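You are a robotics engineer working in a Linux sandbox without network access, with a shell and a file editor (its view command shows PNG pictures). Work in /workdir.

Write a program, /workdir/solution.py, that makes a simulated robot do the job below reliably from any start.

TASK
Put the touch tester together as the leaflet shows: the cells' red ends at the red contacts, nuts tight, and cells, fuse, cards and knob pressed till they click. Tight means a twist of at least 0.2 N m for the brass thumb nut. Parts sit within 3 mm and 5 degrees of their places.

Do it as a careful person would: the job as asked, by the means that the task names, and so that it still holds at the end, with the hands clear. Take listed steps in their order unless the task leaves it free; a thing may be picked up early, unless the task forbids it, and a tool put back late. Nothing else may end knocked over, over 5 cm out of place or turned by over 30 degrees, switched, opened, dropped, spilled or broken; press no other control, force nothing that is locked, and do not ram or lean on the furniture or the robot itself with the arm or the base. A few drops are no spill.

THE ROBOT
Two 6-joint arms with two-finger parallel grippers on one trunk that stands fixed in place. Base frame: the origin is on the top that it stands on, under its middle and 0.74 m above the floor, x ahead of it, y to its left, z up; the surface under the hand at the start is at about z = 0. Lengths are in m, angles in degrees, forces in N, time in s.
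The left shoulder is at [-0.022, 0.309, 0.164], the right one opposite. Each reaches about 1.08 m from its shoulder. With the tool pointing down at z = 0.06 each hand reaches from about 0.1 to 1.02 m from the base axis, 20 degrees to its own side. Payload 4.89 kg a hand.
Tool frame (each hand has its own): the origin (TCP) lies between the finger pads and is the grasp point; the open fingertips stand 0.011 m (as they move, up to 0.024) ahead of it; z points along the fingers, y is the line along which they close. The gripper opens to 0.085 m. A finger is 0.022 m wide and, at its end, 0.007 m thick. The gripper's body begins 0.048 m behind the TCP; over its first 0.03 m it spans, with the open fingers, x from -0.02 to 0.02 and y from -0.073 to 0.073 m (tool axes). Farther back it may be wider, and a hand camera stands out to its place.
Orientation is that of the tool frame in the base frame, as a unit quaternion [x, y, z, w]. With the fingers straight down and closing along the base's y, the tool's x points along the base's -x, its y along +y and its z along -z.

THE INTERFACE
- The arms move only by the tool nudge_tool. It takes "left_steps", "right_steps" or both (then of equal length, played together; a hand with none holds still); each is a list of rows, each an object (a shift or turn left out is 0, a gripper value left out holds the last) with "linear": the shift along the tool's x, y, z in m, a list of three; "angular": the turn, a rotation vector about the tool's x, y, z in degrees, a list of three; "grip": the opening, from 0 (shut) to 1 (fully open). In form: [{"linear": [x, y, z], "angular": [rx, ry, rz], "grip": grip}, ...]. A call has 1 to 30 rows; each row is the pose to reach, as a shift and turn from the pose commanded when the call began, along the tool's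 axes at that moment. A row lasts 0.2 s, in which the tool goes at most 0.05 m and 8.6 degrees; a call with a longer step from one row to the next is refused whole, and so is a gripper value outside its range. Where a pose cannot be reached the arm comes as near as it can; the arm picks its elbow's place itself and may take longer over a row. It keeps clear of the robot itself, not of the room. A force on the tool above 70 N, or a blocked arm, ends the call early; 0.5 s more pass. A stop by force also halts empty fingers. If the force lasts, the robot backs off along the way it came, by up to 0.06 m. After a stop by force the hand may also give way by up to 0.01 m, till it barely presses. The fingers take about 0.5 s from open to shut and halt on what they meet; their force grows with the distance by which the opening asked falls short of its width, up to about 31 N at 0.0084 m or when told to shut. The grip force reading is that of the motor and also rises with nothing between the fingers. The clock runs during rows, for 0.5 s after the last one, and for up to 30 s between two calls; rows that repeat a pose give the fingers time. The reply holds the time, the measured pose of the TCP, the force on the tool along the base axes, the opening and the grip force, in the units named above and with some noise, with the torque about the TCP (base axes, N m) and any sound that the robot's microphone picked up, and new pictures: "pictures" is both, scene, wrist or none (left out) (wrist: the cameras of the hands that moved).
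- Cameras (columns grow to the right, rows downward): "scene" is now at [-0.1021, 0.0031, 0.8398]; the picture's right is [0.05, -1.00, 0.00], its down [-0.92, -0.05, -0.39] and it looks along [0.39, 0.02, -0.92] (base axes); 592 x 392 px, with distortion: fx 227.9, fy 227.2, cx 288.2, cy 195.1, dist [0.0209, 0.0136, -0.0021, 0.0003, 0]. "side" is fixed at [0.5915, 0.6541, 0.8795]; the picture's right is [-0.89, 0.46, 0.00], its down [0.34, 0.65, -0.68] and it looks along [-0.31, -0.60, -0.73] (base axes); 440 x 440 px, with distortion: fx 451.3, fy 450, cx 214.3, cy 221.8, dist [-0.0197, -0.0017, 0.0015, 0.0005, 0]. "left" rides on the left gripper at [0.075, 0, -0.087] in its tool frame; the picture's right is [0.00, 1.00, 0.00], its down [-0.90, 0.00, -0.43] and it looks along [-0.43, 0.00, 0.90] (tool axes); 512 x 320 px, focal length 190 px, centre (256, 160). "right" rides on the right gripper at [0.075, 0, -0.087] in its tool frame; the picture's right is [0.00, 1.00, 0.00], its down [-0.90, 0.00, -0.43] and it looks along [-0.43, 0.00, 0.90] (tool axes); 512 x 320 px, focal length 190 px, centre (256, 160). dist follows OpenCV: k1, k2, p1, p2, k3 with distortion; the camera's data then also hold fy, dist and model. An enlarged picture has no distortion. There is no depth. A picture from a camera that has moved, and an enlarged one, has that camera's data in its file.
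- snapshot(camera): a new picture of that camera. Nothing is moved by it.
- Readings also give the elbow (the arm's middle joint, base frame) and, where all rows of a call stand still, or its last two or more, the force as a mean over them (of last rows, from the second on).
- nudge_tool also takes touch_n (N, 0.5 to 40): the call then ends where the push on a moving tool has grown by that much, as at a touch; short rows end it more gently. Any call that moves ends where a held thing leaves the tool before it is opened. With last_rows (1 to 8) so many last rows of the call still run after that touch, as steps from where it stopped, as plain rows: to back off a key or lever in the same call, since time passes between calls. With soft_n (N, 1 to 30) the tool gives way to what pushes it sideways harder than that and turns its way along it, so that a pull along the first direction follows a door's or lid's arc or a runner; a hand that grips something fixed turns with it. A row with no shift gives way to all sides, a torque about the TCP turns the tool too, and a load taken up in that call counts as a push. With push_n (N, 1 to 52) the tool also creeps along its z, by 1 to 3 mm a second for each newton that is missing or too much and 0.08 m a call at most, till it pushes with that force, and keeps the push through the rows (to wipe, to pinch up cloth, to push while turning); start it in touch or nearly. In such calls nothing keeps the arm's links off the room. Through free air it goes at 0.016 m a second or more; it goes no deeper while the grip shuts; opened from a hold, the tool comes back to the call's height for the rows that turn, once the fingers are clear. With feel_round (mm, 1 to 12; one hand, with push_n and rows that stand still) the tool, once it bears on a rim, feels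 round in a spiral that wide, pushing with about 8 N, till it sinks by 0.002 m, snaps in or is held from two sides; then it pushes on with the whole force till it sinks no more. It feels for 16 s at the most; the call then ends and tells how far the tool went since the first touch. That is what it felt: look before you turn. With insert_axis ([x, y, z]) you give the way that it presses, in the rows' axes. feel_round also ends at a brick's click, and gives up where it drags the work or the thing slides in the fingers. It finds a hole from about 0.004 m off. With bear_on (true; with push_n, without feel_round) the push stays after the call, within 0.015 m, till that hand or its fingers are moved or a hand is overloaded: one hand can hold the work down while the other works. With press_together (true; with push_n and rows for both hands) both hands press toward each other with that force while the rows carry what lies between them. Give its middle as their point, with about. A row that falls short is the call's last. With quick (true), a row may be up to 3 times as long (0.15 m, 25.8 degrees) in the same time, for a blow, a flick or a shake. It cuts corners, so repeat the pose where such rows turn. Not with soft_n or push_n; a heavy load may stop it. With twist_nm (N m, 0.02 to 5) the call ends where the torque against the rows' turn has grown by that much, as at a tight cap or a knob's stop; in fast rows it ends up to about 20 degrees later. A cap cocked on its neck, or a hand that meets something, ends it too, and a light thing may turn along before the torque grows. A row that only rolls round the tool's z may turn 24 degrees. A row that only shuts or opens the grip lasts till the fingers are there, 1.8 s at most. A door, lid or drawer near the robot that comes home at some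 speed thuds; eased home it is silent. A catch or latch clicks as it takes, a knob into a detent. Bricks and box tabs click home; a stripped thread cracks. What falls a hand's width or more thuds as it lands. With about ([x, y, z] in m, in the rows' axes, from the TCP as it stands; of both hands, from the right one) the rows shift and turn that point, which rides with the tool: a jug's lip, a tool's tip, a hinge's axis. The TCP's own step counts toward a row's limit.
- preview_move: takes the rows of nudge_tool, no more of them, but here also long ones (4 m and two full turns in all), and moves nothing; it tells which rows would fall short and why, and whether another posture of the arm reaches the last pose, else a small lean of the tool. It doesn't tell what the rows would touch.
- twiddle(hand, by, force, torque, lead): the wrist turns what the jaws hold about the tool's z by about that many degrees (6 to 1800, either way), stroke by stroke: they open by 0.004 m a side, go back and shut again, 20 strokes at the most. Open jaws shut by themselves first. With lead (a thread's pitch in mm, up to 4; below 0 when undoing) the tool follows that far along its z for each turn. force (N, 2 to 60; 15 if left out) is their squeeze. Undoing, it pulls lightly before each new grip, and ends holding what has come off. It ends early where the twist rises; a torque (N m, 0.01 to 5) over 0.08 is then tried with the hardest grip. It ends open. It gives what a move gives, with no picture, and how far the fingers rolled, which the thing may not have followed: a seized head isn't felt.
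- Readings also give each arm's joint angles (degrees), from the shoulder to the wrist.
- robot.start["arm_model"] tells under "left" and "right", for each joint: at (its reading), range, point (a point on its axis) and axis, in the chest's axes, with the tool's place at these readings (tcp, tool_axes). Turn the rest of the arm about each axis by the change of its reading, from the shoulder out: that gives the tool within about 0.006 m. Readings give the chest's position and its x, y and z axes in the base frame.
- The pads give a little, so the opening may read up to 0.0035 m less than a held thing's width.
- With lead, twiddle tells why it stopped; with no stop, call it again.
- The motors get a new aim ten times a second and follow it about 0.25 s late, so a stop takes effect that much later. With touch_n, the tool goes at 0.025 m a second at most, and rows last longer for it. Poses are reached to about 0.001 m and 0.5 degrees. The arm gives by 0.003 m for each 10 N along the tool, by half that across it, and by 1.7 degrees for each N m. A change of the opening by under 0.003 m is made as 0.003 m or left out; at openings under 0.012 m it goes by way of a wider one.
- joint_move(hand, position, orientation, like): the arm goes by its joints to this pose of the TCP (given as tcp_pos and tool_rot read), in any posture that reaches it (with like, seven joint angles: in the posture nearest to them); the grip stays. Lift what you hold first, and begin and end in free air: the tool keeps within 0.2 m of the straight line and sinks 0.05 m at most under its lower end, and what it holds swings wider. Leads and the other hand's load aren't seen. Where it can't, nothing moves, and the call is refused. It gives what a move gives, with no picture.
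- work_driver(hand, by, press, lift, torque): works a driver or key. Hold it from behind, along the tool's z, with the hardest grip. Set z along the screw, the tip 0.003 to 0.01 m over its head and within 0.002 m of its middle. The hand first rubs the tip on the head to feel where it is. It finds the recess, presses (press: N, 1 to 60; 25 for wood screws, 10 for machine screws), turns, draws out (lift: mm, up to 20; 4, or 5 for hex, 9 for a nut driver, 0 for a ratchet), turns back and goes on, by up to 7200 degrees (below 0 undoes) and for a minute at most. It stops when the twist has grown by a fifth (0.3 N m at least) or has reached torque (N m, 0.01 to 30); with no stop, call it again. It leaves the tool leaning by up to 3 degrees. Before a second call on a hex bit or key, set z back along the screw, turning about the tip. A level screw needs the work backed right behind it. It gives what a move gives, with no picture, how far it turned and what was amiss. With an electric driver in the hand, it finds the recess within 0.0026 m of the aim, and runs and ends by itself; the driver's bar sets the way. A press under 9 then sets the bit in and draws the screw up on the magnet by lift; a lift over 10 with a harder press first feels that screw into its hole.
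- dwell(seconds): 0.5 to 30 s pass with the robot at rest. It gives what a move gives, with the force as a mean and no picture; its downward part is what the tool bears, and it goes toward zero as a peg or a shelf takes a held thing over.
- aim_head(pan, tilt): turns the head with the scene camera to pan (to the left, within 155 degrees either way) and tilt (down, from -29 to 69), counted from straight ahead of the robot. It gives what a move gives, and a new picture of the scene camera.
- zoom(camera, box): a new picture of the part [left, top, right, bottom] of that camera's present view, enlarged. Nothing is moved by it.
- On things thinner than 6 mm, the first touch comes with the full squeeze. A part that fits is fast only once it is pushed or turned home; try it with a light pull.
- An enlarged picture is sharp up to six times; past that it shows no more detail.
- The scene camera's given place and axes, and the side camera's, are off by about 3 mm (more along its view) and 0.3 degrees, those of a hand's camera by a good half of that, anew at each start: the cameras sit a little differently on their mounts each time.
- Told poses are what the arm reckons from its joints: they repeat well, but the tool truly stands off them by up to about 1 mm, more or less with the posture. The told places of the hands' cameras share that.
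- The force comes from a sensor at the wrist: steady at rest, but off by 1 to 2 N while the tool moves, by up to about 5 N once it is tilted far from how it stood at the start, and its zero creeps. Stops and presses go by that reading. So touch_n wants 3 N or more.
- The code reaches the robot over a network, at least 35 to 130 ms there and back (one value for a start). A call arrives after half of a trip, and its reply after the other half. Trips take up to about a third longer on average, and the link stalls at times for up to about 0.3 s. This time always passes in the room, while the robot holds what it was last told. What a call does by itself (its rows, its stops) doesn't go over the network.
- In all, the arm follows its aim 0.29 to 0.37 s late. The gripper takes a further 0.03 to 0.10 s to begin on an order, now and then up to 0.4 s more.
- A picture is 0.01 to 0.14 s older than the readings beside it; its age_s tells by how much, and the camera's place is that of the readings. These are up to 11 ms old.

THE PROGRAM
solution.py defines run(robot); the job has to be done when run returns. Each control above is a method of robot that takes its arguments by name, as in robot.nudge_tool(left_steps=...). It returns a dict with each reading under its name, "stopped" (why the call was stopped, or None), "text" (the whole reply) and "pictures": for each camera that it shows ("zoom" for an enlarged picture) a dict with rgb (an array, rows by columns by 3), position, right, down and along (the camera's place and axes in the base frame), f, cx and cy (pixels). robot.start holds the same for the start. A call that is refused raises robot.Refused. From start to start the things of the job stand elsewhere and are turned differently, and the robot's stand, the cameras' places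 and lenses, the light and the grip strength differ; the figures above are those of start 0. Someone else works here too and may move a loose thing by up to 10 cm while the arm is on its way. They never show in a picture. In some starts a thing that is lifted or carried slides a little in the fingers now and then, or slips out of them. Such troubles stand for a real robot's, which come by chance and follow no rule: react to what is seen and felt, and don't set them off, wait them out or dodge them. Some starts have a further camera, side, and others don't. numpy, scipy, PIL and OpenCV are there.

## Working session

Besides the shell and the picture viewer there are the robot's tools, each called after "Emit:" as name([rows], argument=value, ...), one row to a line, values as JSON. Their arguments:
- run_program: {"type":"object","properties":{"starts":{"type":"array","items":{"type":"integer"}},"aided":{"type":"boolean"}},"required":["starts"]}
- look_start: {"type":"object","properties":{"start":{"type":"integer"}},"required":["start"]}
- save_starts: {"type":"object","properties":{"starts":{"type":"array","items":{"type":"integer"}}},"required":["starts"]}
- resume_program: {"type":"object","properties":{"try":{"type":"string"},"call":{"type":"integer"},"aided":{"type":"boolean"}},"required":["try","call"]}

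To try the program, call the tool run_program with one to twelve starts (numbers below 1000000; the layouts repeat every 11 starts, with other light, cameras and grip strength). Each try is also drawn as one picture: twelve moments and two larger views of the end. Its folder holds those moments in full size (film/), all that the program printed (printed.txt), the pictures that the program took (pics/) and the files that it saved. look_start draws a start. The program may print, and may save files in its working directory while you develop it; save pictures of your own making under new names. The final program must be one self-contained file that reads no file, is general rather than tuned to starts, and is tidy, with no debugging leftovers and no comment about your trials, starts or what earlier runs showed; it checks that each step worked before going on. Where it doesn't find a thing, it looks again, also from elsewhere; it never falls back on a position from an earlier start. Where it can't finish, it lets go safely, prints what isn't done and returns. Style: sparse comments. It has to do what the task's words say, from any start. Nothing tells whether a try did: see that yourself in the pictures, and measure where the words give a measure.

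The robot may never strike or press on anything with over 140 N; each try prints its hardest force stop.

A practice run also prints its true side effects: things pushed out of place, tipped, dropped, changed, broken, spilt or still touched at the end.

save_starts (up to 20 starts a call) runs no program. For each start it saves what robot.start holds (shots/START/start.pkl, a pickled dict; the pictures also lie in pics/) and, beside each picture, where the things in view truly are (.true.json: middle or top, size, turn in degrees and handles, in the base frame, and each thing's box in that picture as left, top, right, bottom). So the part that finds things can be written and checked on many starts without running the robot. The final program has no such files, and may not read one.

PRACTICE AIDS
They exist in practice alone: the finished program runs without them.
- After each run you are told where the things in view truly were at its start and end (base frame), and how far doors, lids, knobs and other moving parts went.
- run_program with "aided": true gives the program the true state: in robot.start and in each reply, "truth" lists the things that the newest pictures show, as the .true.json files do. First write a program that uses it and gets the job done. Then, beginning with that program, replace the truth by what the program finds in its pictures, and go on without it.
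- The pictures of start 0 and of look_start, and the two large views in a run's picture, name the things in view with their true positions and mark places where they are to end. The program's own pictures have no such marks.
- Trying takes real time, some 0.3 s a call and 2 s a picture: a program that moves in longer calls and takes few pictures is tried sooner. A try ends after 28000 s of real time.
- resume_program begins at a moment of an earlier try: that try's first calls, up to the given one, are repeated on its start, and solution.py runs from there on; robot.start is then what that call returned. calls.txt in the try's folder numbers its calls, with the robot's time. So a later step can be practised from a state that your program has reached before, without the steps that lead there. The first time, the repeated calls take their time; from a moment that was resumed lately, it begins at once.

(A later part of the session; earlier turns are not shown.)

```bash
cd /workdir && cat src/c_arms.py
```

```text
# ---------------------------------------------------------------- kinematics and clearance

UPPER, FORE, WRIST, TOOL, OFFSET = 0.425, 0.392, 0.1, 0.242, 0.134
LOWEST = np.array([-165, -90, 12, -60, 22, -168])
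HIGHEST = np.array([165, 105, 157.5, 265, 158, 168])
CAMERA = at(75, 0, -87.8, np.array([[0, -0.9027, -0.4303], [1, 0, 0], [0, -0.4303, 0.9027]]))
COLLAR = 0.1
STAND = np.array([[0, 0, 0, 0, 0, 0.06, 0.048], [0.035, 0, 0.095, -0.08, 0, 0.095, 0.028],
                  [0, 0, 0.1, -0.15, 0, 0.8, 0.022]])


def ball_gaps(centres, radii, capsules):
    """Least gap between spheres (n, k, 3) and capsules (n or 1, m, 7), for each n."""
    a, run = capsules[:, None, :, :3], capsules[:, None, :, 3:6] - capsules[:, None, :, :3]
    to = centres[:, :, None] - a
    t = np.clip((to * run).sum(-1) / np.maximum((run * run).sum(-1), 1e-9), 0, 1)
    return (np.linalg.norm(to - t[..., None] * run, axis=-1) - radii[:, None] - capsules[:, None, :, 6]).min((1, 2))


class Chain:
    """One arm with its elbow up; the left one is the mirror image of the right."""

    def __init__(self, base):
        self.flip = np.array([1.0, -np.sign(base[1]), 1.0])
        self.base = np.asarray(base, float)

    def links(self, q):
        """Capsules (n, 8, 7) from the foot to the flange, and tool poses (n, 4, 4)."""
        pan, lift, elbow, wrist, bend, roll = np.radians(np.atleast_2d(q)).T[:, :, None]
        out = np.cos(pan) * EX + np.sin(pan) * EY
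        side = np.cos(pan) * EY - np.sin(pan) * EX

        def along(a):
            return np.cos(a) * EZ + np.sin(a) * out

        hub = self.base * self.flip + 0 * out
        shoulder = hub + 0.138 * side
        joint = shoulder + UPPER * along(lift)
        first = joint - 0.131 * side + FORE * along(lift + elbow)
        second = first + 0.127 * side
        reach = along(lift + elbow - wrist + np.pi / 2)
        third = second + WRIST * reach
        z = np.cos(bend) * side + np.sin(bend) * along(lift + elbow - wrist + np.pi)
        x = -np.cos(roll) * reach - np.sin(roll) * np.cross(z, reach)
        T = np.tile(np.eye(4), (len(z), 1, 1))
        T[:, :3, :3] = np.stack([x, np.cross(z, x), z], -1) * self.flip[:, None] * self.flip
        T[:, :3, 3] = (third + TOOL * z) * self.flip
        bones = [(hub - 0.164 * EZ, hub - 0.13 * EZ, 0.075), (hub - 0.1 * EZ, hub + 0.02 * EZ, 0.06),
                 (shoulder - 0.1 * side, shoulder + 0.02 * side, 0.06), (shoulder, joint, 0.052),
                 (joint - 0.13 * side, joint + 0.01 * side, 0.057), (joint - 0.131 * side, first, 0.04),
                 (first - 0.02 * side, second, 0.042), (second - 0.01 * reach, third + 0.01 * reach, 0.042),
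                 (third - 0.02 * z, third + 0.09 * z, 0.042)]
        capsules = [np.column_stack([a * self.flip, b * self.flip, np.full(len(z), r)]) for a, b, r in bones]
        return np.stack(capsules, 1), T

    def solve(self, poses):
        """Joint angles (n, 6) for tool poses; NaN where there are none within the limits."""
        poses = np.asarray(poses).reshape(-1, 4, 4)
        x, z = poses[:, :3, 0] * self.flip, poses[:, :3, 2] * self.flip
        centre = (poses[:, :3, 3] - self.base) * self.flip - TOOL * z
        with np.errstate(invalid="ignore", divide="ignore"):
            pan = np.arctan2(centre[:, 1], centre[:, 0]) - np.arcsin(OFFSET / np.hypot(centre[:, 0], centre[:, 1]))
            out = np.cos(pan)[:, None] * EX + np.sin(pan)[:, None] * EY
            bend = np.arccos(np.clip((z * np.cross(EZ, out)).sum(1), -1, 1))
            pitch = np.arctan2((z * out).sum(1), z[:, 2]) - np.pi / 2
            reach = np.cos(pitch)[:, None] * EZ + np.sin(pitch)[:, None] * out
            rest = centre - WRIST * reach
            u, v = (rest * out).sum(1), rest[:, 2]
            elbow = np.arccos((u * u + v * v - UPPER ** 2 - FORE ** 2) / (2 * UPPER * FORE))
            lift = np.arctan2(u, v) - np.arctan2(FORE * np.sin(elbow), UPPER + FORE * np.cos(elbow))
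            roll = np.arctan2((x * np.cross(reach, z)).sum(1), -(x * reach).sum(1))
            q = np.degrees(np.column_stack([pan, lift, elbow, lift + elbow - pitch + np.pi / 2, bend, roll]))
            q[:, 3] = (q[:, 3] + 76) % 360 - 76
        return q


def within_limits(q):
    return np.all((q >= LOWEST) & (q <= HIGHEST), axis=-1)


def arm_balls(capsules):
    """Spheres along the links beyond the shoulder."""
    counts = {3: 5, 4: 3, 5: 7, 6: 3, 7: 3, 8: 3}
    spots = [(k, t) for k, n in counts.items() for t in np.linspace(0, 1, n)]
    index, t = np.array([k for k, _ in spots]), np.array([t for _, t in spots])[None, :, None]
    return capsules[:, index, :3] * (1 - t) + capsules[:, index, 3:6] * t, capsules[0, index, 6]


def between(A, B, count):
    """Poses on the straight way from A to B, both included."""
    t = np.linspace(0, 1, count + 1)[:, None]
    poses = np.tile(np.eye(4), (count + 1, 1, 1))
    poses[:, :3, 3] = A[:3, 3] + (B[:3, 3] - A[:3, 3]) * t
    poses[:, :3, :3] = A[:3, :3] @ Rotation.from_rotvec(rotvec(A[:3, :3].T @ B[:3, :3]) * t, degrees=True).as_matrix()
    return poses


def straight(A, B, step=0.01, turn=3.0):
    distance, degrees = gap(A, B)
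    return between(A, B, max(1, math.ceil(max(distance / step, degrees / turn))))


def paced(poses, step, turn):
    """Thins out a dense path into rows."""
    rows, last = [], poses[0]
    for here, ahead in zip(poses[1:], poses[2:]):
        distance, degrees = gap(last, ahead)
        if distance > step or degrees > turn:
            rows.append(here)
            last = here
    return rows + [poses[-1]]


class Setback(Exception):
    """A move or a look did not work out; the step may be tried again."""


class Impasse(Exception):
    """The job cannot be finished."""


class Arm:
    """One arm with its gripper and camera."""

    def __init__(self, robot, name, room):
        self.robot, self.name, self.room = robot, name, room
        start = robot.start
        self.chain = Chain(np.add(start["arm_model"][name]["point"][0], start["chest position"]))
        room.feet.append(self.chain.base)
        self.other = None
        self.load = self.grasp = None
        self.mat = None
        self.sounds = ""
        self.correction = np.eye(4)
        self.note(start)
        self.aim = self.T.copy()
        self.home = pose(np.array([0.4, -0.52, 0.35]) * self.chain.flip, DOWN)
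        self.at_home = self.body(self.chain.solve(self.home), 85)
        self.mount = inv(self.T) @ View(start["pictures"][name]).told

    def note(self, reply):
        name = self.name
        self.T = pose(reply[name + "_tcp_pos"], Rotation.from_quat(reply[name + "_tool_rot"]).as_matrix())
        self.width = reply[name + "_gripper_width"] / MM
        self.force = np.array(reply.get(name + "_mean force", reply[name + "_ft_force"]))

    def call(self, tool, **arguments):
        reply = getattr(self.robot, tool)(**arguments)
        for arm in (self, self.other):
            arm.note(reply)
        self.sounds += " ".join(line for line in reply["text"].split("\n") if line.startswith("heard"))
        return reply

    def rows(self, poses, width=None):
        grip = {} if width is None else {"grip": float(np.clip(width / 85.0, 0, 1))}
        rows, last = [], np.zeros(3)
        for step in (inv(self.aim) @ T for T in poses):
            turn = rotvec(step[:3, :3])
            last = min(turn, turn - 360 * unit(turn + 1e-12), key=lambda v: np.linalg.norm(v - last))
            rows.append(dict(linear=step[:3, 3].tolist(), angular=last.tolist(), **grip))
        return rows

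    def play(self, poses, width=None, **options):
        """Runs through the poses; returns why it stopped early, if it did."""
        for k in range(0, len(poses), 30):
            part = poses[k:k + 30]
            reply = self.call("nudge_tool", **{self.name + "_steps": self.rows(part, width)}, **options)
            self.aim = part[-1].copy()
            distance, degrees = gap(self.aim, self.T)
            if reply["stopped"] or options.get("push_n") or distance > 0.015 or degrees > 3:
                self.aim = self.T.copy() if degrees > 1.5 else pose(self.T[:3, 3], self.aim[:3, :3])
                return reply["stopped"] or "fell short"
        return None

    def line(self, goal, step=0.02, hold=0, **options):
        return self.play(list(straight(self.aim, goal, step, 6.0)[1:]) + [goal] * hold, **options)

    def fingers(self, width):
        self.play([self.aim] * 4, width)

    def roll_to(self, goal):
        """Moves by the joints to a pose close by that differs mainly by the roll of the wrist."""
        start, end = self.chain.solve([self.aim, goal])
        self.play([*self.chain.links(np.linspace(start, end, 2 + int(abs(end - start)[5] / 7))[1:])[1], goal])

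    def pause(self, seconds=0.5):
        self.call("dwell", seconds=seconds)

    def sink(self, goal, heights):
        """Comes down over a pose in stages and learns how far the arm stands off its aim; returns what to aim at."""
        aim = goal
        for height in heights:
            self.line(shifted(aim, EZ * height), 0.008, hold=1)
            here = shifted(self.T, EZ * (goal[2, 3] - self.T[2, 3]))
            aim = blend([aim] + [goal @ inv(here) @ aim] * 3)
        return aim

    # ---- clearance and routes

    def balls(self, poses, width, load=None):
        centres, radii = gripper_balls(width)
        if load is not None:
            thing, held = load
            centres = np.vstack([centres, apply(held, thing.kind.hull)])
            radii = np.concatenate([radii, np.zeros(len(thing.kind.hull))])
        return placed(poses, centres), radii

    def body(self, q=None, width=None):
        """Capsules that stand for the whole arm."""
        capsules, T = self.chain.links(self.chain.solve(self.T) if q is None else q)
        centres, radii = self.balls(T, width or self.width, self.load)
        return np.vstack([capsules[0], np.column_stack([centres[0], centres[0], radii])])

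    def own_gaps(self, q, width, load=None, partner=None, meeting=False):
        """Gaps to the robot's own body, beyond what its controller insists on."""
        capsules, T = self.chain.links(q)
        hand, limb = self.balls(T, width, load), arm_balls(capsules)
        partner = self.other.body() if partner is None else partner
        return np.min([ball_gaps(*hand, capsules[:, :4]) - 0.016, ball_gaps(*hand, STAND[None]) - 0.004,
                       ball_gaps(*hand, capsules[:, 5:6]) - 0.01,
                       ball_gaps(limb[0][:, -6:], limb[1][-6:], capsules[:, :4]) - 0.02,
                       ball_gaps(*limb, STAND[None]) - 0.012, ball_gaps(*limb, partner[None]) - 0.025,
                       ball_gaps(*limb, partner[None, 2:4]) - 0.034, ball_gaps(*hand, partner[None, 2:4]) - 0.038,
                       ball_gaps(*hand, partner[None, :9]) - 0.025,
                       ball_gaps(*hand, partner[None, 9:]) - (-1.0 if meeting else 0.008)], axis=0)

    def room_gaps(self, q, width, load=None, skip=(), pads=True):
        capsules, T = self.chain.links(q)
        hand, limb = self.balls(T, width, load), arm_balls(capsules)
        first = 0 if pads else 14
        centres = np.concatenate([hand[0][:, first:], limb[0][:, 8:]], axis=1)
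        radii = np.concatenate([hand[1][first:], limb[1][8:] + 0.008])
        return (self.room.distance(centres.reshape(-1, 3), skip).reshape(len(T), -1) - radii).min(1)

    def free(self, poses, margin=0.012, load=None, width=None):
        """Which tool poses can be held with room to spare."""
        q = self.chain.solve(poses)
        good = within_limits(q)
        width = self.width if width is None else width
        if good.any():
            good[good] = (self.own_gaps(q[good], width, load) > 0) & (self.room_gaps(q[good], width, load) > margin)
        return good

    def ways(self, start, goal):
        """Dense joint paths from one pose to another, the plainest first."""
        def by_line(A, B):
            return self.chain.solve(straight(A, B))

        def by_joints(A, B):
            a, b = self.chain.solve([A, B])
            span = np.abs(b - a) / (0.9, 0.9, 0.9, 1.5, 1.5, 2.5)
            return np.linspace(a, b, 2 + int(np.nan_to_num(span).max()))

        def outward(T, z):
            away = unit((T[:3, 3] - self.chain.base) * (1, 1, 0))
            near = max(0.0, 0.3 - (T[:3, 3] - self.chain.base) @ away)
            rise = max(0.0, z - T[2, 3])
            return shifted(T, EZ * rise + away * min(near, rise))

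        for z in (0.0, 0.12, 0.17, 0.24, 0.34):
            A, B = outward(start, z), outward(goal, z)
            for method in (by_line, by_joints):
                yield np.vstack([by_line(start, A), method(A, B), by_line(B, goal)])
        rolls = self.chain.solve([start, goal])[:, 5]
        chance = np.random.default_rng(0)
        for k in range(120):
            A, B = outward(start, chance.uniform(0, 0.3)), outward(goal, chance.uniform(0, 0.3))
            q = np.nan_to_num(self.chain.solve([A, B])).mean(0) + chance.normal(0, (12, 12, 12, 15, 15, 0))
            q[5] = chance.uniform(rolls.min(), rolls.max())
            via = self.chain.links(np.clip(q, LOWEST, HIGHEST))[1][0]
            yield np.vstack([by_line(start, A), by_joints(A, via), by_joints(via, B), by_line(B, goal)])

    def route(self, goal):
        """Clear paths to a pose: first those with ample room, then the widest of the tight ones."""
        tight = []
        for q in self.ways(self.aim, goal):
            beyond = np.maximum(LOWEST - q, q - HIGHEST)
            if not np.all(beyond < np.maximum(beyond[0], 0) + 1.5) or np.abs(np.diff(q, axis=0)).max() > 12:
                continue
            T = self.chain.links(q)[1]
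            from_ends = np.linalg.norm(T[:, :3, 3] - T[[0, -1], None, :3, 3], axis=2)
            abroad = np.linalg.norm(T[:, :2, 3] - T[[0, -1], None, :2, 3], axis=2).min(0) > 0.05
            centres, radii = self.balls(T[abroad], self.width, self.load)
            height = (centres[..., 2] - radii).min(initial=1.0)
            if height < 0.055:
                continue

            def clear(gaps, margin, widening):
                return np.all(gaps >= np.minimum(margin, (gaps[[0, -1], None] - 1.5 * MM + widening * from_ends).min(0)))

            room, own = self.room_gaps(q, self.width, self.load), self.own_gaps(q, self.width, self.load)
            T[0], T[-1] = self.aim, goal
            if height > 0.07 and clear(room, 0.018, 0.1) and clear(own, 0.003, 0.1):
                yield T
            elif clear(room, 0.006, 0) and clear(own, -0.008, 0):
                tight.append((-np.minimum(room, 0.018).mean() - np.minimum(own, 0).min(), T))
        yield from (T for _, T in sorted(tight, key=lambda t: t[0]))

    def allowed(self, path, further=()):
        """Asks the controller whether it can follow a path and then go on through some poses."""
        scale = 1.0
        while len(rows := paced(path, 0.05 * scale, 12 * scale) + list(further)) > 30:
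            scale *= 1.3
        try:
            return "every row is in reach" in self.robot.preview_move(**{self.name + "_steps": self.rows(rows)})["text"]
        except self.robot.Refused:
            return False

    def go(self, goal, further=()):
        """Travels through free air; returns False, without moving, if there is no way."""
        for path in itertools.islice(self.route(goal), 3):
            if self.allowed(path, further):
                rows = paced(path, 0.03 if self.load else 0.045, 8.0)
                stopped = self.play(rows + [goal])
                if stopped:
                    raise Setback(f"the {self.name} arm was stopped on its way: {stopped}")
                self.trim()
                return True
        return False

    def trim(self):
        """Keeps the tracked aim from drifting away from the readings."""
        distance, degrees = gap(self.aim, self.T)
        if distance > 1.5 * MM or degrees > 0.9:
            goal, self.aim = self.aim, self.T.copy()
            self.line(goal, hold=1)

    # ---- camera

    def picture(self, *boxes):
        """An enlarged picture of one part of the camera's view, or of four that make up the whole."""
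        shots = [self.robot.zoom(camera=self.name, box=[float(b) for b in box])["pictures"]["zoom"] for box in boxes]
        tiles = [np.asarray(shot["rgb"]) for shot in shots]
        rgb = np.vstack([np.hstack(tiles[:2]), np.hstack(tiles[2:])]) if len(tiles) == 4 else tiles[0]
        view = View({**shots[0], "rgb": rgb}, self.correction)
        view.tool = view.told @ inv(self.mount)
        view.screens = [(gripper_shape(self.width), view.tool), *self.room.backdrop()]
        view.bars = np.vstack([STAND, self.body()[:7], self.other.body()[:9]])
        if self.mat is not None:
            paint(view, self.mat)
        return view

    def overview(self):
        return self.picture(*[(x, y, x + 256, y + 160) for y in (0, 160) for x in (0, 256)])

    def look(self, points, spare=1.3, most=6.0):
        """An enlarged picture of the part of the view that holds the points."""
        local = apply(inv(self.T @ self.mount @ self.correction), np.atleast_2d(points))
        pixels = np.clip(local[:, :2] / np.maximum(local[:, 2:], 0.01) * 190.4 + (256, 160), 0, (512, 320))
        low, high = pixels.min(0), pixels.max(0)
        share = ((high - low) / (512, 320)).max() * spare
        if share > 0.75:
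            return self.overview()
        half = np.array([256, 160]) * max(share, 1 / most)
        middle = np.clip((low + high) / 2, half, (512, 320) - half)
        return self.picture([*(middle - half), *(middle + half)])

    def viewpoints(self, point, distance, taken):
        """Tool poses with a clear sight of a point, apart from the eyes `taken`; the handiest first."""
        away = heading(point - self.chain.base)
        leans = [(0, 0), (15, 0), (30, 0), (45, 0), (25, 50), (25, -50), (20, 180)]
        poses, costs = [], []
        for (lean, swing), yaw, side in itertools.product(leans, range(0, 360, 30), (-0.3, 0, 0.3)):
            R = frame(rot(EZ * (away + swing)) @ rot(EY * lean) @ -EZ, rot(EZ * yaw) @ EX)
            poses.append(pose(point - R @ (CAMERA[:3, 3] + distance * unit((-0.27, side, 1))), R))
            costs.append(lean + (0 if taken or side else 10))
        poses = np.array(poses)
        eyes = (poses @ CAMERA)[:, :3, 3]
        q = self.chain.solve(poses)
        travel = np.abs(q - self.chain.solve(self.T)) @ (0.3, 0.2, 0.2, 0.2, 0.2, 0.15)
        costs = costs + travel + [2 * max(0.0, angle(eye - point, EZ) - 25) for eye in eyes]
        good = self.free(poses, 0.02) & [all(angle(eye - point, old - point) > 28 for old in taken) for eye in eyes]
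        for k in np.argsort(np.where(good, costs, 1e9))[:good.sum()]:
            bars = np.vstack([STAND, self.chain.links(q[k])[0][0, :6], self.other.body()])
            above = point + np.linspace(0.06, distance, 8)[:, None] * unit(eyes[k] - point)
            if sight_gaps(eyes[k], point[None], bars)[0] > 0.012 and self.room.distance(above).min() > 0.008:
                yield poses[k]

    def calibrate(self):
        """Finds how the camera really sits on its mount, from the look of the fingers."""
        sights = []
        for width in (85, 50, 14):
            self.fingers(width)
            self.pause()
            for side in ((-1, 1) if width > 20 else (0,)):
                spot = np.array([4, side * (self.width / 2 + 3), tip(self.width) - 14]) * MM
                view = self.look(apply(self.T, spot), most=3.6)
                view.screens = []
                sights.append((view, finger_shape(self.width), inv(self.T) @ view.told))
        self.mount = blend([mount for _, _, mount in sights])
        for view, _, _ in sights:
            view.T = self.mount
        shapes = [shape for _, shape, _ in sights]
        views, T, score = [view for view, _, _ in sights], np.eye(4), 0.0
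        for step, width in ((2.2, 12), (0.7, 5)):
            offsets = np.array([p for p in grid(*[(0, -step, step)] * 3) if not (p[0] and p[1])]) * (1, 1, 2) * MM
            fits = [fit(views, shapes, shifted(T, self.mount[:3, :3] @ offset), (4, 4, 4, 0.2, 0.2, 0.2), width)
                    for offset in offsets]
            T, score = max(fits + [(T, score)], key=lambda f: f[1])
        self.correction = inv(self.mount) @ inv(T) @ self.mount
        return score
```

```bash
cd /workdir && cat exp/drop.py exp/chance.py exp/full.py exp/trace.py exp/rec.py exp/dev.py exp/q3.py exp/t1.py exp/sub.py; cat lg.py ev.py pic.py; cat exp/off.py
```

```text
DROPS = dict(rng=None, left=None, done=collections.Counter())
_close = Job.close_on
def close_on(self, arm, thing, grip):
    _close(self, arm, thing, grip); name = thing.kind.name.split()[-1]; step = len(self.pending)
    if DROPS['rng'] is None: DROPS['rng'] = np.random.default_rng(int(np.asarray(self.spy.start['pictures']['scene']['rgb']).sum()) + SALT)
    r = DROPS['rng']; DROPS['left'] = None
    if DROPS['done'][step] < 1 and r.random() < CHANCE.get(name, 0): DROPS['left'] = int(r.integers(8, 44)); DROPS['name'] = name; DROPS['step'] = step
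    else: DROPS['done'][step] += 1
Job.close_on = close_on
_play = Arm.play
def play(self, poses, width=None, **o):
    if not self.load or DROPS['left'] is None or o or width is not None: return _play(self, poses, width, **o)
    k = DROPS['left']
    if k >= len(poses) or k > 26: DROPS['left'] = max(0, k - len(poses)); return _play(self, poses, width, **o)
    DROPS['left'] = None; DROPS['done'][DROPS['step']] += 1
    part = (list(poses) + [poses[-1]] * 2)[:k + 2]; rows = self.rows(part)
    for row in rows[k:]: row['grip'] = min(1, (self.width + 9) / 85)
    self.call('nudge_tool', **{self.name + '_steps': rows}); self.aim = part[-1].copy()
    print('FORCED DROP', DROPS['name'], (self.T[:3, 3] * 1000).round()); self.fingers(0)
    return 'forced drop'
Arm.play = play
_install0 = Job.install
def install(self, name, seat):
    try: _install0(self, name, seat)
    except Impasse as x:
        print('Stopped SKIP', name, x, tr(self, name)); DROPS.setdefault('failed', []).append(name); save_state(self, 'f%d' % len(self.pending))
        self.last_seen.pop(name, None)
        for t in self.room.things:
            if t.kind.name == name and t.seat is None: t.doubts += 5 * (t.doubts != 0)
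        if name in ('board', 'cover'): raise
Job.install = install
SALT=1; CHANCE=dict(board=1,cell=1,fuse=1,cover=1,nut=1,card=0.6,knob=1)

_run = run; _init = Job.__init__; _install = Job.install
def __init__(self, robot): _init(self, robot); self.spy = robot; Job.me = self
Job.__init__ = __init__
def install(self, name, seat):
    k = len(STEPS) - len(self.pending); print('##', k, name); _install(self, name, seat); save_state(self, 's%d' % (k + 1))
Job.install = install
def run(robot):
    import io, contextlib, traceback
    spy = Spy(robot); spy.echo = True; t0 = time.time()
    class Log:
        f = open('log.txt', 'w'); short = []
        def write(s, x):
            s.f.write(x); s.f.flush()
            if x.startswith(('Trying', 'Stopped', 'In leaving')): s.short.append(x[:110])
        def flush(s): pass
    with contextlib.redirect_stdout(Log()):
        try: _run(spy)
        except Exception: print('Stopped CRASH ' + traceback.format_exc()[-90:]); print(traceback.format_exc())
    pickle.dump(EVENTS, open('events.pkl', 'wb'))
    print('left', len(Job.me.pending), 'setbacks', len(Log.short), 'real', round(time.time() - t0), [x[:60] for x in Log.short if x.startswith('Stopped')])

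def rel(arm, goal): return '%s F %s' % (((arm.T[:3, 3] - goal[:3, 3]) * 1000).round(1), np.round(arm.force, 1))
def wrap(cls, name, after):
    f = getattr(cls, name)
    def g(self, *a, **k):
        pre = self.face().T.copy() if name == 'register' else None
        r = f(self, *a, **k); s = after(self, r, *a, **({'pre': pre} if pre is not None else {}))
        if s: print(s)
        return r
    setattr(cls, name, g)
def err(b, t):
    c = [np.array(x[0]) for x in tr(b, t.kind.name)]
    return min(((t.middle * 1000 - x).round(1) for x in c), key=np.linalg.norm) if c else '?'
def _sink(self, r, goal, h): self.goal = goal
wrap(Arm, 'sink', _sink)
wrap(Job, 'inspect', lambda b, r, t, arm, *a: f' [{b.spy.n}] inspect {t.kind.name} {arm.name} {r} {ps(t.T)} err {err(b, t)}')
wrap(Job, 'search', lambda b, r, kind, *a: f' [{b.spy.n}] search {kind.name} {(apply(r, kind.shape.middle) * 1000).round()} up {r[2, :3].round(2)} true {tr(b, kind.name)}')
def _gauge(b, r, arm):
    t = arm.load[0]; t.T = arm.T @ arm.load[1]; c = apply(arm.load[1], arm.grasp.centre) - apply(inv(arm.grasp.T), arm.grasp.centre)
    return f' [{b.spy.n}] gauge {r:.2f} slide {(c * 1000).round(1)} {rotvec((arm.load[1] @ arm.grasp.T)[:3, :3]).round(1)} err {err(b, t)}'
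wrap(Job, 'gauge', _gauge)
wrap(Job, 'take', lambda b, r, arm, t, grip, way: f' [{b.spy.n}] took {arm.name} w{grip.width}/{arm.width:.1f} lean {lean(way.T):.0f} c{way.cost:.0f}')
wrap(Job, 'lay_down', lambda b, r, arm, w: f' [{b.spy.n}] laid down at {(arm.T[:2, 3] * 1000).round()}')
wrap(Job, 'pass_on', lambda b, r, arm, g: f' [{b.spy.n}] passed w{arm.other.width:.1f}')
wrap(Job, 'register', lambda b, r, v, pre: gap(pre, b.face().T)[0] > 0.0009 and f' [{b.spy.n}] unit moved {ps(inv(pre) @ b.face().T)}')
wrap(Job, 'insert', lambda b, r, arm, place: f' [{b.spy.n}] insert {r} touch {arm.touch} end {rel(arm, arm.goal)} {arm.sounds}')
wrap(Job, 'press', lambda b, r, t: f' [{b.spy.n}] pressed {b.worker.name} h {b.height * 1000:.1f} clicked {t.clicked}')
wrap(Job, 'observe', lambda b, r, t, v: f' [{b.spy.n}] observe {r is not None and ps(r)}')
def state(robot, path):
    b = load_state(Job, robot, path); b.chassis = [t for t in b.room.things if t.kind.name == 'chassis'][0]
    for t in b.room.things:
        if t.seat is not None: t.seat = min((s for n, s in STEPS if n == t.kind.name), key=lambda s: np.abs(s - t.seat).sum())
    return b
def steps(b, ks):
    for k in ks:
        print('##', k, STEPS[k][0]); b.install(*STEPS[k]); save_state(b, 's%d' % (k + 1))

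_line = Arm.line
def line(self, goal, *a, **k):
    r = _line(self, goal, *a, **k)
    if k.get('touch_n') and hasattr(self, 'goal'): self.touch = rel(self, self.goal)
    return r
Arm.line = line
wrap(Job, 'aim_at', lambda b, r, arm, way, seat: r is not seat and f' [{b.spy.n}] pin at {ps(inv(seat) @ r)}')
_rec = Job.recover
def recover(b):
    _rec(b); print('   (touch', [getattr(a, 'touch', '') for a in b.arms], 'w', [round(a.width, 1) for a in b.arms], ')')
Job.recover = recover

import sys
EVENTS = []; DEPTH = [0]
def tagged(f, name):
    def g(w):
        s = f(w); s.tag = (name, w); return s
    return g
gripper_shape, finger_shape = tagged(gripper_shape, 'gripper_shape'), tagged(finger_shape, 'finger_shape')
for _k, _v in list(globals().items()):
    if isinstance(_v, Shape): _v.tag = _k
for _k, _v in KINDS.items():
    if not hasattr(_v.standing, 'tag'): _v.standing.tag = 'KINDS["%s"].standing' % _k
for _k, _v in PIN_ENDS.items(): _v.tag = 'PIN_ENDS["%s"]' % _k
_picture = Arm.picture
def picture(self, *boxes):
    v = _picture(self, *boxes); n = self.robot.n
    v.calls, v.arm, v.width = list(range(n - len(boxes) + 1, n + 1)), self, self.width; return v
Arm.picture = picture
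def pack(x):
    if isinstance(x, View): return dict(view=x.calls, T=x.T, tool=x.tool, bars=x.bars, mat=x.arm.mat, arm=x.arm.name, width=x.width, screens=pack(x.screens))
    if isinstance(x, Shape): return dict(shape=getattr(x, 'tag', None))
    if isinstance(x, Kind): return dict(kind=x.name)
    if isinstance(x, Thing): return dict(thing=x.kind.name, T=x.T.copy(), seat=x.seat)
    if isinstance(x, (list, tuple)): return [pack(y) for y in x]
    if isinstance(x, dict): return {k: pack(y) for k, y in x.items()}
    return None if callable(x) else x
def recorded(f):
    def g(*a, **k):
        DEPTH[0] += 1
        try: r = f(*a, **k)
        finally: DEPTH[0] -= 1
        fr = sys._getframe(1)
        while fr.f_code.co_name.startswith('<'): fr = fr.f_back
        if not DEPTH[0] and fr.f_code.co_name != 'calibrate':
            spy = Job.me.spy
            EVENTS.append(dict(n=spy.n, by=fr.f_code.co_name, f=f.__name__, a=pack(a), k=pack(k), r=r,
                               truth=[(t['name'], t['centre'], t.get('yaw')) for t in getattr(spy, 'truth', [])]))
        return r
    return g
fit, refine, locate = recorded(fit), recorded(refine), recorded(locate)


import pickle, os, time
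class Spy:
    """dev wrapper: counts calls, optional echo"""
    def __init__(self, robot, first=0):
        self.r, self.n, self.echo, self.start, self.Refused, self.last = robot, first, False, robot.start, robot.Refused, robot.start
    def __getattr__(self, name):
        f = getattr(self.r, name)
        def g(**k):
            try: r = f(**k)
            except self.Refused as x:
                print('refused', name, x); raise
            self.n += 1
            if 'truth' in r: self.truth = r['truth']
            if name == 'preview_move':
                if 'every row is in reach' not in r['text']: print('preview:', r['text'][:160].replace('\n', ' '))
            elif name != 'zoom':
                self.last = r
                extra = [l for l in r['text'].split('\n') if not l.startswith(('t:', 'left_', 'right_', 'left joints', 'right joints', 'chest', 'head pan'))]
                extra = [l for l in extra if 'as much as was asked' not in l]
                if extra and (self.echo or r['stopped']): print('  [%d]' % self.n, name, '|', ' / '.join(extra)[:500])
            return r
        return g
def save_state(b, name):
    st = dict(n=b.spy.n, room=(b.room.mat, b.room.wall, b.room.cartons, b.room.leaflet),
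              things=[(t.kind.name, t.T, t.seat) for t in b.room.things],
              arms=[dict(correction=a.correction, mount=a.mount, mat=a.mat, aim=a.aim) for a in b.arms],
              extra={k: v for k, v in vars(b).items() if isinstance(v, (int, float))})
    pickle.dump(st, open(name + '.st', 'wb'))
    print('==', name, b.spy.n)
def load_state(cls, robot, path):
    st = pickle.load(open(path, 'rb')); spy = Spy(robot, st['n'])
    class R: pass
    base = pickle.load(open('/workdir/shots/0/start.pkl', 'rb'))
    spy.start = {**base, **{k: v for k, v in robot.start.items() if k not in ('pictures',)}}
    b = cls(spy); b.spy = spy
    b.room.mat, b.room.wall, b.room.cartons, b.room.leaflet = st['room']; b.room.chart([])
    for n, T, seat in st['things']:
        t = Thing(KINDS[n], T); t.seat = seat; b.room.add(t, [])
    for a, d in zip(b.arms, st['arms']):
        vars(a).update(d)
        if gap(a.aim, a.T)[0] > 0.0015: a.aim = a.T.copy()
    vars(b).update(st['extra'])
    return b
def ps(T): return '%s %s' % ((T[:3, 3] * 1000).round(1), rotvec(T[:3, :3]).round(1))
TN={'cover':'tester cover','chassis':'touch tester chassis','board':'main board','cell':'cell','nut':'brass thumb nut','knob':'round knob','fuse':'fuse'}
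def tr(b, name):
    return [((np.array(t['centre']) * 1000).round(1).tolist(), round(t.get('yaw', 0), 1), t.get('tilt')) for t in getattr(b.spy, 'truth', []) if t['name'] == TN.get(name, name.replace(' card', ' model card'))]
# q3.py RUN/state kind x y rx ry rz [zlift]: plans for a thing in an attitude
exec(open('/workdir/exp/off.py').read())
def plans_for(state,name,x,y,R,lift=0.0,seat=None):
    room,arms=stateworld(state)
    for a in arms: a.T=a.aim=a.home.copy()
    ch=[t for t in room.things if t.kind.name=='chassis'][0]
    kind=KINDS[name]; T=kind.grounded(R); T=shifted(T,np.array([x,y,lift])*MM-apply(T,kind.shape.middle)*(1,1,0))
    t=Thing(kind,at_rest(kind,T)); room.add(t)
    seat=[s for n,s in STEPS if n==name][0]; t0=time.time()
    P=Planner(arms,t,ch.T@seat,collections.Counter()).plans()
    print(name,(x,y),rotvec(R).round(),'%.1fs'%(time.time()-t0),len(P),[(p.arm.name,round(p.cost),'stage' if p.staging else 'pass' if p.meeting else 'direct',round(float(lean(p.take.T))),round(float(lean(p.put.T)))) for p in P[:3]])
    return P
if __name__=='__main__':
    for yaw in (0,70,140,210,280):
        plans_for('031_start36/s11.st','knob',285,240,rot(EZ*yaw)@EDGEWAYS)
    plans_for('031_start36/s11.st','knob',285,240,HEADLONG)
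    for yaw in (0,100,200): plans_for('031_start36/s5.st','nut',285,240,rot(EZ*yaw)@EDGEWAYS)
    for yaw in (0,100,200): plans_for('031_start36/s5.st','nut',285,240,rot(EZ*yaw)@rot(EX*40))
    plans_for('031_start23/s1.st','cell',124,-35,rot(EY*-90),8)
    plans_for('031_start23/s1.st','cell',350,-100,rot(EY*90),0)
# t1.py RUN call [kind]: replay a recorded locate, plain and tumbled
exec(open('/workdir/exp/off.py').read())
run,n=sys.argv[1],int(sys.argv[2])
e=[e for e in events(run) if e['n']==n and e['f']=='locate'][0]; a=args(run,e); views,kind,known=a[:3]
if e['by']=='search':
    for v in views: v.screens+=[(t.kind.shape,t.T) for t in known]
print([t for t in e['truth'] if t[0]==TN.get(kind.name,kind.name.replace(' card',' model card'))])
ims=[]
for tumbled in (False,True):
    t0=time.time(); r=locate(views,kind,known,lambda p:p[0]<0.47,3,a[5] if len(a)>5 else 0,tumbled)
    print(tumbled,round(time.time()-t0,1),[(round(m,2),(apply(T,kind.shape.middle)*1000).round(1),T[2,:3].round(2)) for m,T in r])
    for v in facing(views,r[0][1][:3,3],0.02,3) if r else []:
        im=overlay(v,[(kind.shape,r[0][1])]); x,y=v.project(apply(r[0][1],kind.shape.middle)).astype(int); h=int(1.6*kind.reach*v.f/math.dist(v.eye,r[0][1][:3,3]))
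        im=np.pad(im,((h,h),(h,h),(0,0)))[y:y+2*h,x:x+2*h]; ims.append(cv2.resize(im,(320,320)))
if ims: show(ims,6,0.8)
import glob as _g
def _p(f): return _g.glob('/workdir/src/'+f.replace('src/','')+'*')[0]
def sub(f,a,b,n=1):
    f=_p(f); s=open(f).read()
    if a not in s: print('!!! NOT FOUND',f,a[:70]); return
    open(f,'w').write(s.replace(a,b,n))
def between(f,a,b,new):
    f=_p(f); s=open(f).read()
    if a not in s or (b and b not in s[s.index(a):]): print('!!! NOT FOUND',f,a[:70]); return
    i=s.index(a); j=s.index(b,i) if b else len(s); open(f,'w').write(s[:i]+new+s[j:])
A,P,K,C,D,E_,F,G,H='a_','b_parts.py','b_partskinds','c_','d_','e_','f_','g_','h_'
import sys,glob,re
# lg.py RUNPREFIX [context]  : setbacks per run
ctx=int(sys.argv[2]) if len(sys.argv)>2 else 1
for f in sorted(glob.glob(f'runs/{sys.argv[1]}*/log.txt')):
    L=[l.rstrip() for l in open(f)]; print('=====',f.split('/')[1]); step=''; last=None; shown=-1
    for i,l in enumerate(L):
        if l.startswith('##'): step=l[3:]
        bad=l.startswith(('Trying','Stopped','In leaving','refused')) or 'insert False' in l or 'clicked False' in l or re.search(r'inspect .* False',l) or 'search' in l or 'thud' in l or 'crack' in l or 'hardest' in l
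        if bad:
            for j in range(max(shown+1,i-ctx),i+1):
                t=re.sub(r'\s+',' ',L[j]).replace('hand would fall short: ','').replace('the arm would meet ','').replace('Trying again: ','!! ')
                t=re.sub(r'row [\d, ]+\(','(',t); t=re.sub(r'; no clear posture.*|; the commanded.*','',t)
                print(f'{step:>10s}|',t[:150])
            shown=i
# ev.py RUN from to [cols scale] : overlays of the recorded fits between two calls -> v/m.png
exec(open('/workdir/exp/off.py').read())
run=sys.argv[1]; ims=[]; best={}
for e in events(run):
    if int(sys.argv[2])<=e['n']<=int(sys.argv[3]):
        r=e['r'] if e['f']!='locate' else (e['r'][0][::-1] if e['r'] else (None,0))
        key=(e['n'],e['by'],e['f'],str(e['a'][1]))
        if key not in best or r[1]>best[key][1][1]: best[key]=(e,r)
for key,(e,(T,s)) in best.items():
    a=args(run,e); shape=a[1].shape if isinstance(a[1],Kind) else a[1]
    print(*key,round(s,2),T is not None and ps(T))
    for v in a[0][:3]:
        im=overlay(v,[(shape,T)] if T is not None else []); im=cv2.resize(im,(512,320),interpolation=cv2.INTER_AREA) if im.shape[1]>512 else im
        cv2.putText(im,f"{e['n']} {e['by']} {s:.2f}",(3,14),0,0.5,(255,255,0)); ims.append(im)
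show(ims,int(sys.argv[4]) if len(sys.argv)>4 else 3,float(sys.argv[5]) if len(sys.argv)>5 else 1)
# pic.py RUN from to [cols scale gamma] : montage of the zoom pictures taken between two call numbers
import sys,glob
from mont import mont
run=glob.glob('/workdir/runs/'+sys.argv[1])[0]
calls=[l.split() for l in open(run+'/calls.txt')]
z=[int(c[0]) for c in calls if c[-1]=='zoom']
p=sorted(glob.glob(run+'/pics/*zoom.png'),key=lambda f:int(f.split('/')[-1].split('_')[0]))
fs=[(a,f) for a,f in zip(z,p) if int(sys.argv[2])<=a<=int(sys.argv[3])]
print([a for a,_ in fs]); a=sys.argv[4:]
mont([f for _,f in fs],'/workdir/v/m.png',int(a[0]) if a else 3,float(a[1]) if len(a)>1 else 0.8,float(a[2]) if len(a)>2 else 0.8)
import pickle,glob,sys,json,os,time
import numpy as np, cv2
src=''.join(open(f).read() for f in sorted(glob.glob('/workdir/src/[a-z]_*.py')))
exec(compile(src,'src','exec'))
def loadsurvey(d):
    log,truth=pickle.load(open(d+'/survey.pkl','rb'))
    views=[]
    for e in log:
        t=e['told']
        v=View(dict(rgb=e['rgb'],f=e['f'],cx=e['c'][0],cy=e['c'][1],position=t[:3,3],right=t[:3,0],down=t[:3,1],along=t[:3,2]))
        v.T=e['T']; v.tool=e['tool']; v.hand=e['hand']; v.poses=e['poses']; v.width=e['width']
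        v.screens=[(gripper_shape(v.width),v.tool)]
        views.append(v)
    if len(views)>12:
        out=[]
        for k in range(0,len(views),4):
            a,b,c,d=views[k:k+4]
            rgb=np.vstack([np.hstack([a.rgb,b.rgb]),np.hstack([c.rgb,d.rgb])[80:]]); t=a.told
            v=View(dict(rgb=rgb,f=a.f,cx=a.centre[0],cy=a.centre[1],position=t[:3,3],right=t[:3,0],down=t[:3,1],along=t[:3,2]))
            for n in 'T tool hand poses width screens'.split(): setattr(v,n,getattr(a,n))
            out.append(v)
        views=out
    return views
def truth(s):
    sys.path.insert(0,'/workdir')
    from truths import things
    out=[]
    for k in (s%11,s%11+11):
        if k<20:
            for t in things(k):
                if not any(t['name']==o['name'] and np.allclose(t['centre'],o['centre'],atol=0.01) for o in out): out.append(t)
    return out
RUNS=sorted(d for d in glob.glob('/workdir/runs/0[01]*_start*') if os.path.exists(d+'/survey.pkl') and '008' not in d)
def startof(d): return int(d.split('start')[-1])
CH={'left':Chain([0.06,0.42,0.164]),'right':Chain([0.06,-0.42,0.164])}
def prep(views):
    mats={h:mat_colour([v for v in views if v.hand==h] or views) for h in CH}
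    for v in views:
        caps={h:CH[h].links(CH[h].solve(v.poses[h]))[0][0] for h in CH}
        v.bars=np.vstack([STAND]+[c[:7] if h==v.hand else c for h,c in caps.items()])
        paint(v,mats[v.hand])
    return views
TN={'cover':'tester cover','chassis':'touch tester chassis','board':'main board','cell':'cell','nut':'brass thumb nut','knob':'round knob','fuse':'fuse'}
def truthof(tr,name): return [t for t in tr if t['name']==TN.get(name,name.replace(' card',' model card'))]
PAL={GREY:(70,70,70),MAT:(0,110,110),RED:(255,0,0),ORANGE:(255,130,0),YELLOW:(255,255,0),GREEN:(0,255,0),BLUE:(0,0,255),PURPLE:(200,0,255),WHITE:(255,255,255)}
def labimg(v):
    im=np.zeros_like(v.rgb)
    for k,c in PAL.items(): im[v.labels==k]=c
    return im
def undump(e):
    t=e['told']
    v=View(dict(rgb=e['rgb'],f=e['f'],cx=e['c'][0],cy=e['c'][1],position=t[:3,3],right=t[:3,0],down=t[:3,1],along=t[:3,2]))
    v.T=e['T']; v.tool=e['tool']; v.bars=e['bars']; v.labels=e['labels']
    v.screens=[(Shape(hiding=[c*1000 for c in cs]),T) for cs,T in e['screens']]
    return v
def overlay(v,items,gain=1.3):
    im=np.clip(v.rgb*gain,0,255).astype(np.uint8).copy()
    for shape,T in items:
        _,_,p,_=edge_samples(v,shape,T,3.0)
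        for x,y in v.project(apply(T,p)): im[min(int(y),im.shape[0]-1),min(int(x),im.shape[1]-1)]=(255,0,255)
    return im
def show(ims,cols=3,scale=1.0,out='v/m.png'):
    from PIL import Image
    sys.path.insert(0,'/workdir')
    from mont import mont
    mont([Image.fromarray(i) for i in ims],out,cols,scale)
class FakeArm(Arm):
    def __init__(self,name,room):
        self.name,self.room,self.chain=name,room,CH[name]; self.load=None; self.width=85; room.feet.append(self.chain.base)
        self.T=pose(np.array([0.4,-0.52,0.35])*self.chain.flip,DOWN); self.aim=self.T.copy(); self.home=self.T.copy(); self.at_home=self.body()
def fakeworld(d):
    D=pickle.load(open(d+'/look.pkl','rb')); room=Room()
    room.mat,room.wall,room.cartons,room.leaflet=D['room']; room.bare=room.measure(room.mat)
    room.things=[Thing(KINDS[n],T) for n,T0,T,_ in D['close']]
    arms=[FakeArm(n,room) for n in ('left','right')]; arms[0].other,arms[1].other=arms[::-1]
    return room,arms
LOOKS=sorted(glob.glob('/workdir/runs/01[12]_start*'),key=lambda d:startof(d)%11)
def stateworld(path):
    st=pickle.load(open('/workdir/runs/'+path,'rb')); room=Room()
    room.mat,room.wall,room.cartons,room.leaflet=st['room']; room.chart([])
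    for n,T,seat in st['things']:
        t=Thing(KINDS[n],T); t.seat=seat; room.add(t)
    arms=[FakeArm(n,room) for n in ('left','right')]; arms[0].other,arms[1].other=arms[::-1]
    for a,d in zip(arms,st['arms']): vars(a).update(d); a.T=a.aim.copy()
    return room,arms
def why(arm,goal,n=8):
    for q in itertools.islice(arm.ways(arm.aim,goal),n):
        if not within_limits(q,1.5).all(): bad=~within_limits(q,1.5); print('limits',np.flatnonzero(bad)[[0,-1]],len(q),q[bad][0].round()); continue
        if np.abs(np.diff(q,axis=0)).max()>12: print('jump'); continue
        r,o=arm.room_gaps(q,arm.width,arm.load),arm.own_gaps(q,arm.width,arm.load)
        print('room',(r[[0,r.argmin(),-1]]*1000).round(),r.argmin(),'own',(o[[0,o.argmin(),-1]]*1000).round(),o.argmin(),len(q))
def zooms(run):
    run='/workdir/runs/'+run
    calls=[l.split() for l in open(run+'/calls.txt')]
    z=[int(c[0]) for c in calls if c[-1]=='zoom']
    p=sorted(glob.glob(run+'/pics/*zoom.png'),key=lambda f:int(f.split('/')[-1].split('_')[0]))
    return dict(zip(z,p))
def shot(f):
    j=json.load(open(f[:-3]+'json')); j['rgb']=cv2.imread(f)[:,:,::-1].copy(); return j
class Replay:
    def __init__(s,run,calls): z=zooms(run); s.shots=[shot(z[c]) for c in calls]
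    def zoom(s,**k): return {'pictures':{'zoom':s.shots.pop(0)}}
def replayed(arm,run,calls,width):
    arm.robot=Replay(run,calls); arm.width=width; arm.T=arm.aim=View(arm.robot.shots[0]).told@inv(arm.mount)
    return arm.picture(*[(0,0,1,1)]*len(calls))
def unpack(x,z):
    if isinstance(x,list): return [unpack(y,z) for y in x]
    if isinstance(x,dict):
        if 'view' in x:
            shots=[shot(z[c]) for c in x['view']]; t=[s['rgb'] for s in shots]
            v=View({**shots[0],'rgb':np.vstack([np.hstack(t[:2]),np.hstack(t[2:])]) if len(t)==4 else t[0]})
            v.T,v.tool,v.bars,v.width,v.arm=x['T'],x['tool'],x['bars'],x['width'],x['arm']; scr=[tuple(s) for s in unpack(x['screens'],z)]
            v.screens=[s for s in scr if s[0] in (CARTONS,LEAFLET_SCREEN)]+scr[:1]; paint(v,x['mat']); v.screens=scr
            return v
        if 'shape' in x: t=x['shape']; return None if t is None else eval(t) if isinstance(t,str) else eval(t[0])(t[1])
        if 'kind' in x: return KINDS[x['kind']]
        if 'thing' in x: t=Thing(KINDS[x['thing']],x['T']); t.seat=x['seat']; return t
        return {k:unpack(y,z) for k,y in x.items()}
    return x
def events(run): return pickle.load(open('/workdir/runs/'+run+'/events.pkl','rb'))
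def args(run,e): return unpack(e['a'],zooms(run))
def ps(T): return '%s %s' % ((T[:3, 3] * 1000).round(1), rotvec(T[:3, :3]).round(1))
```

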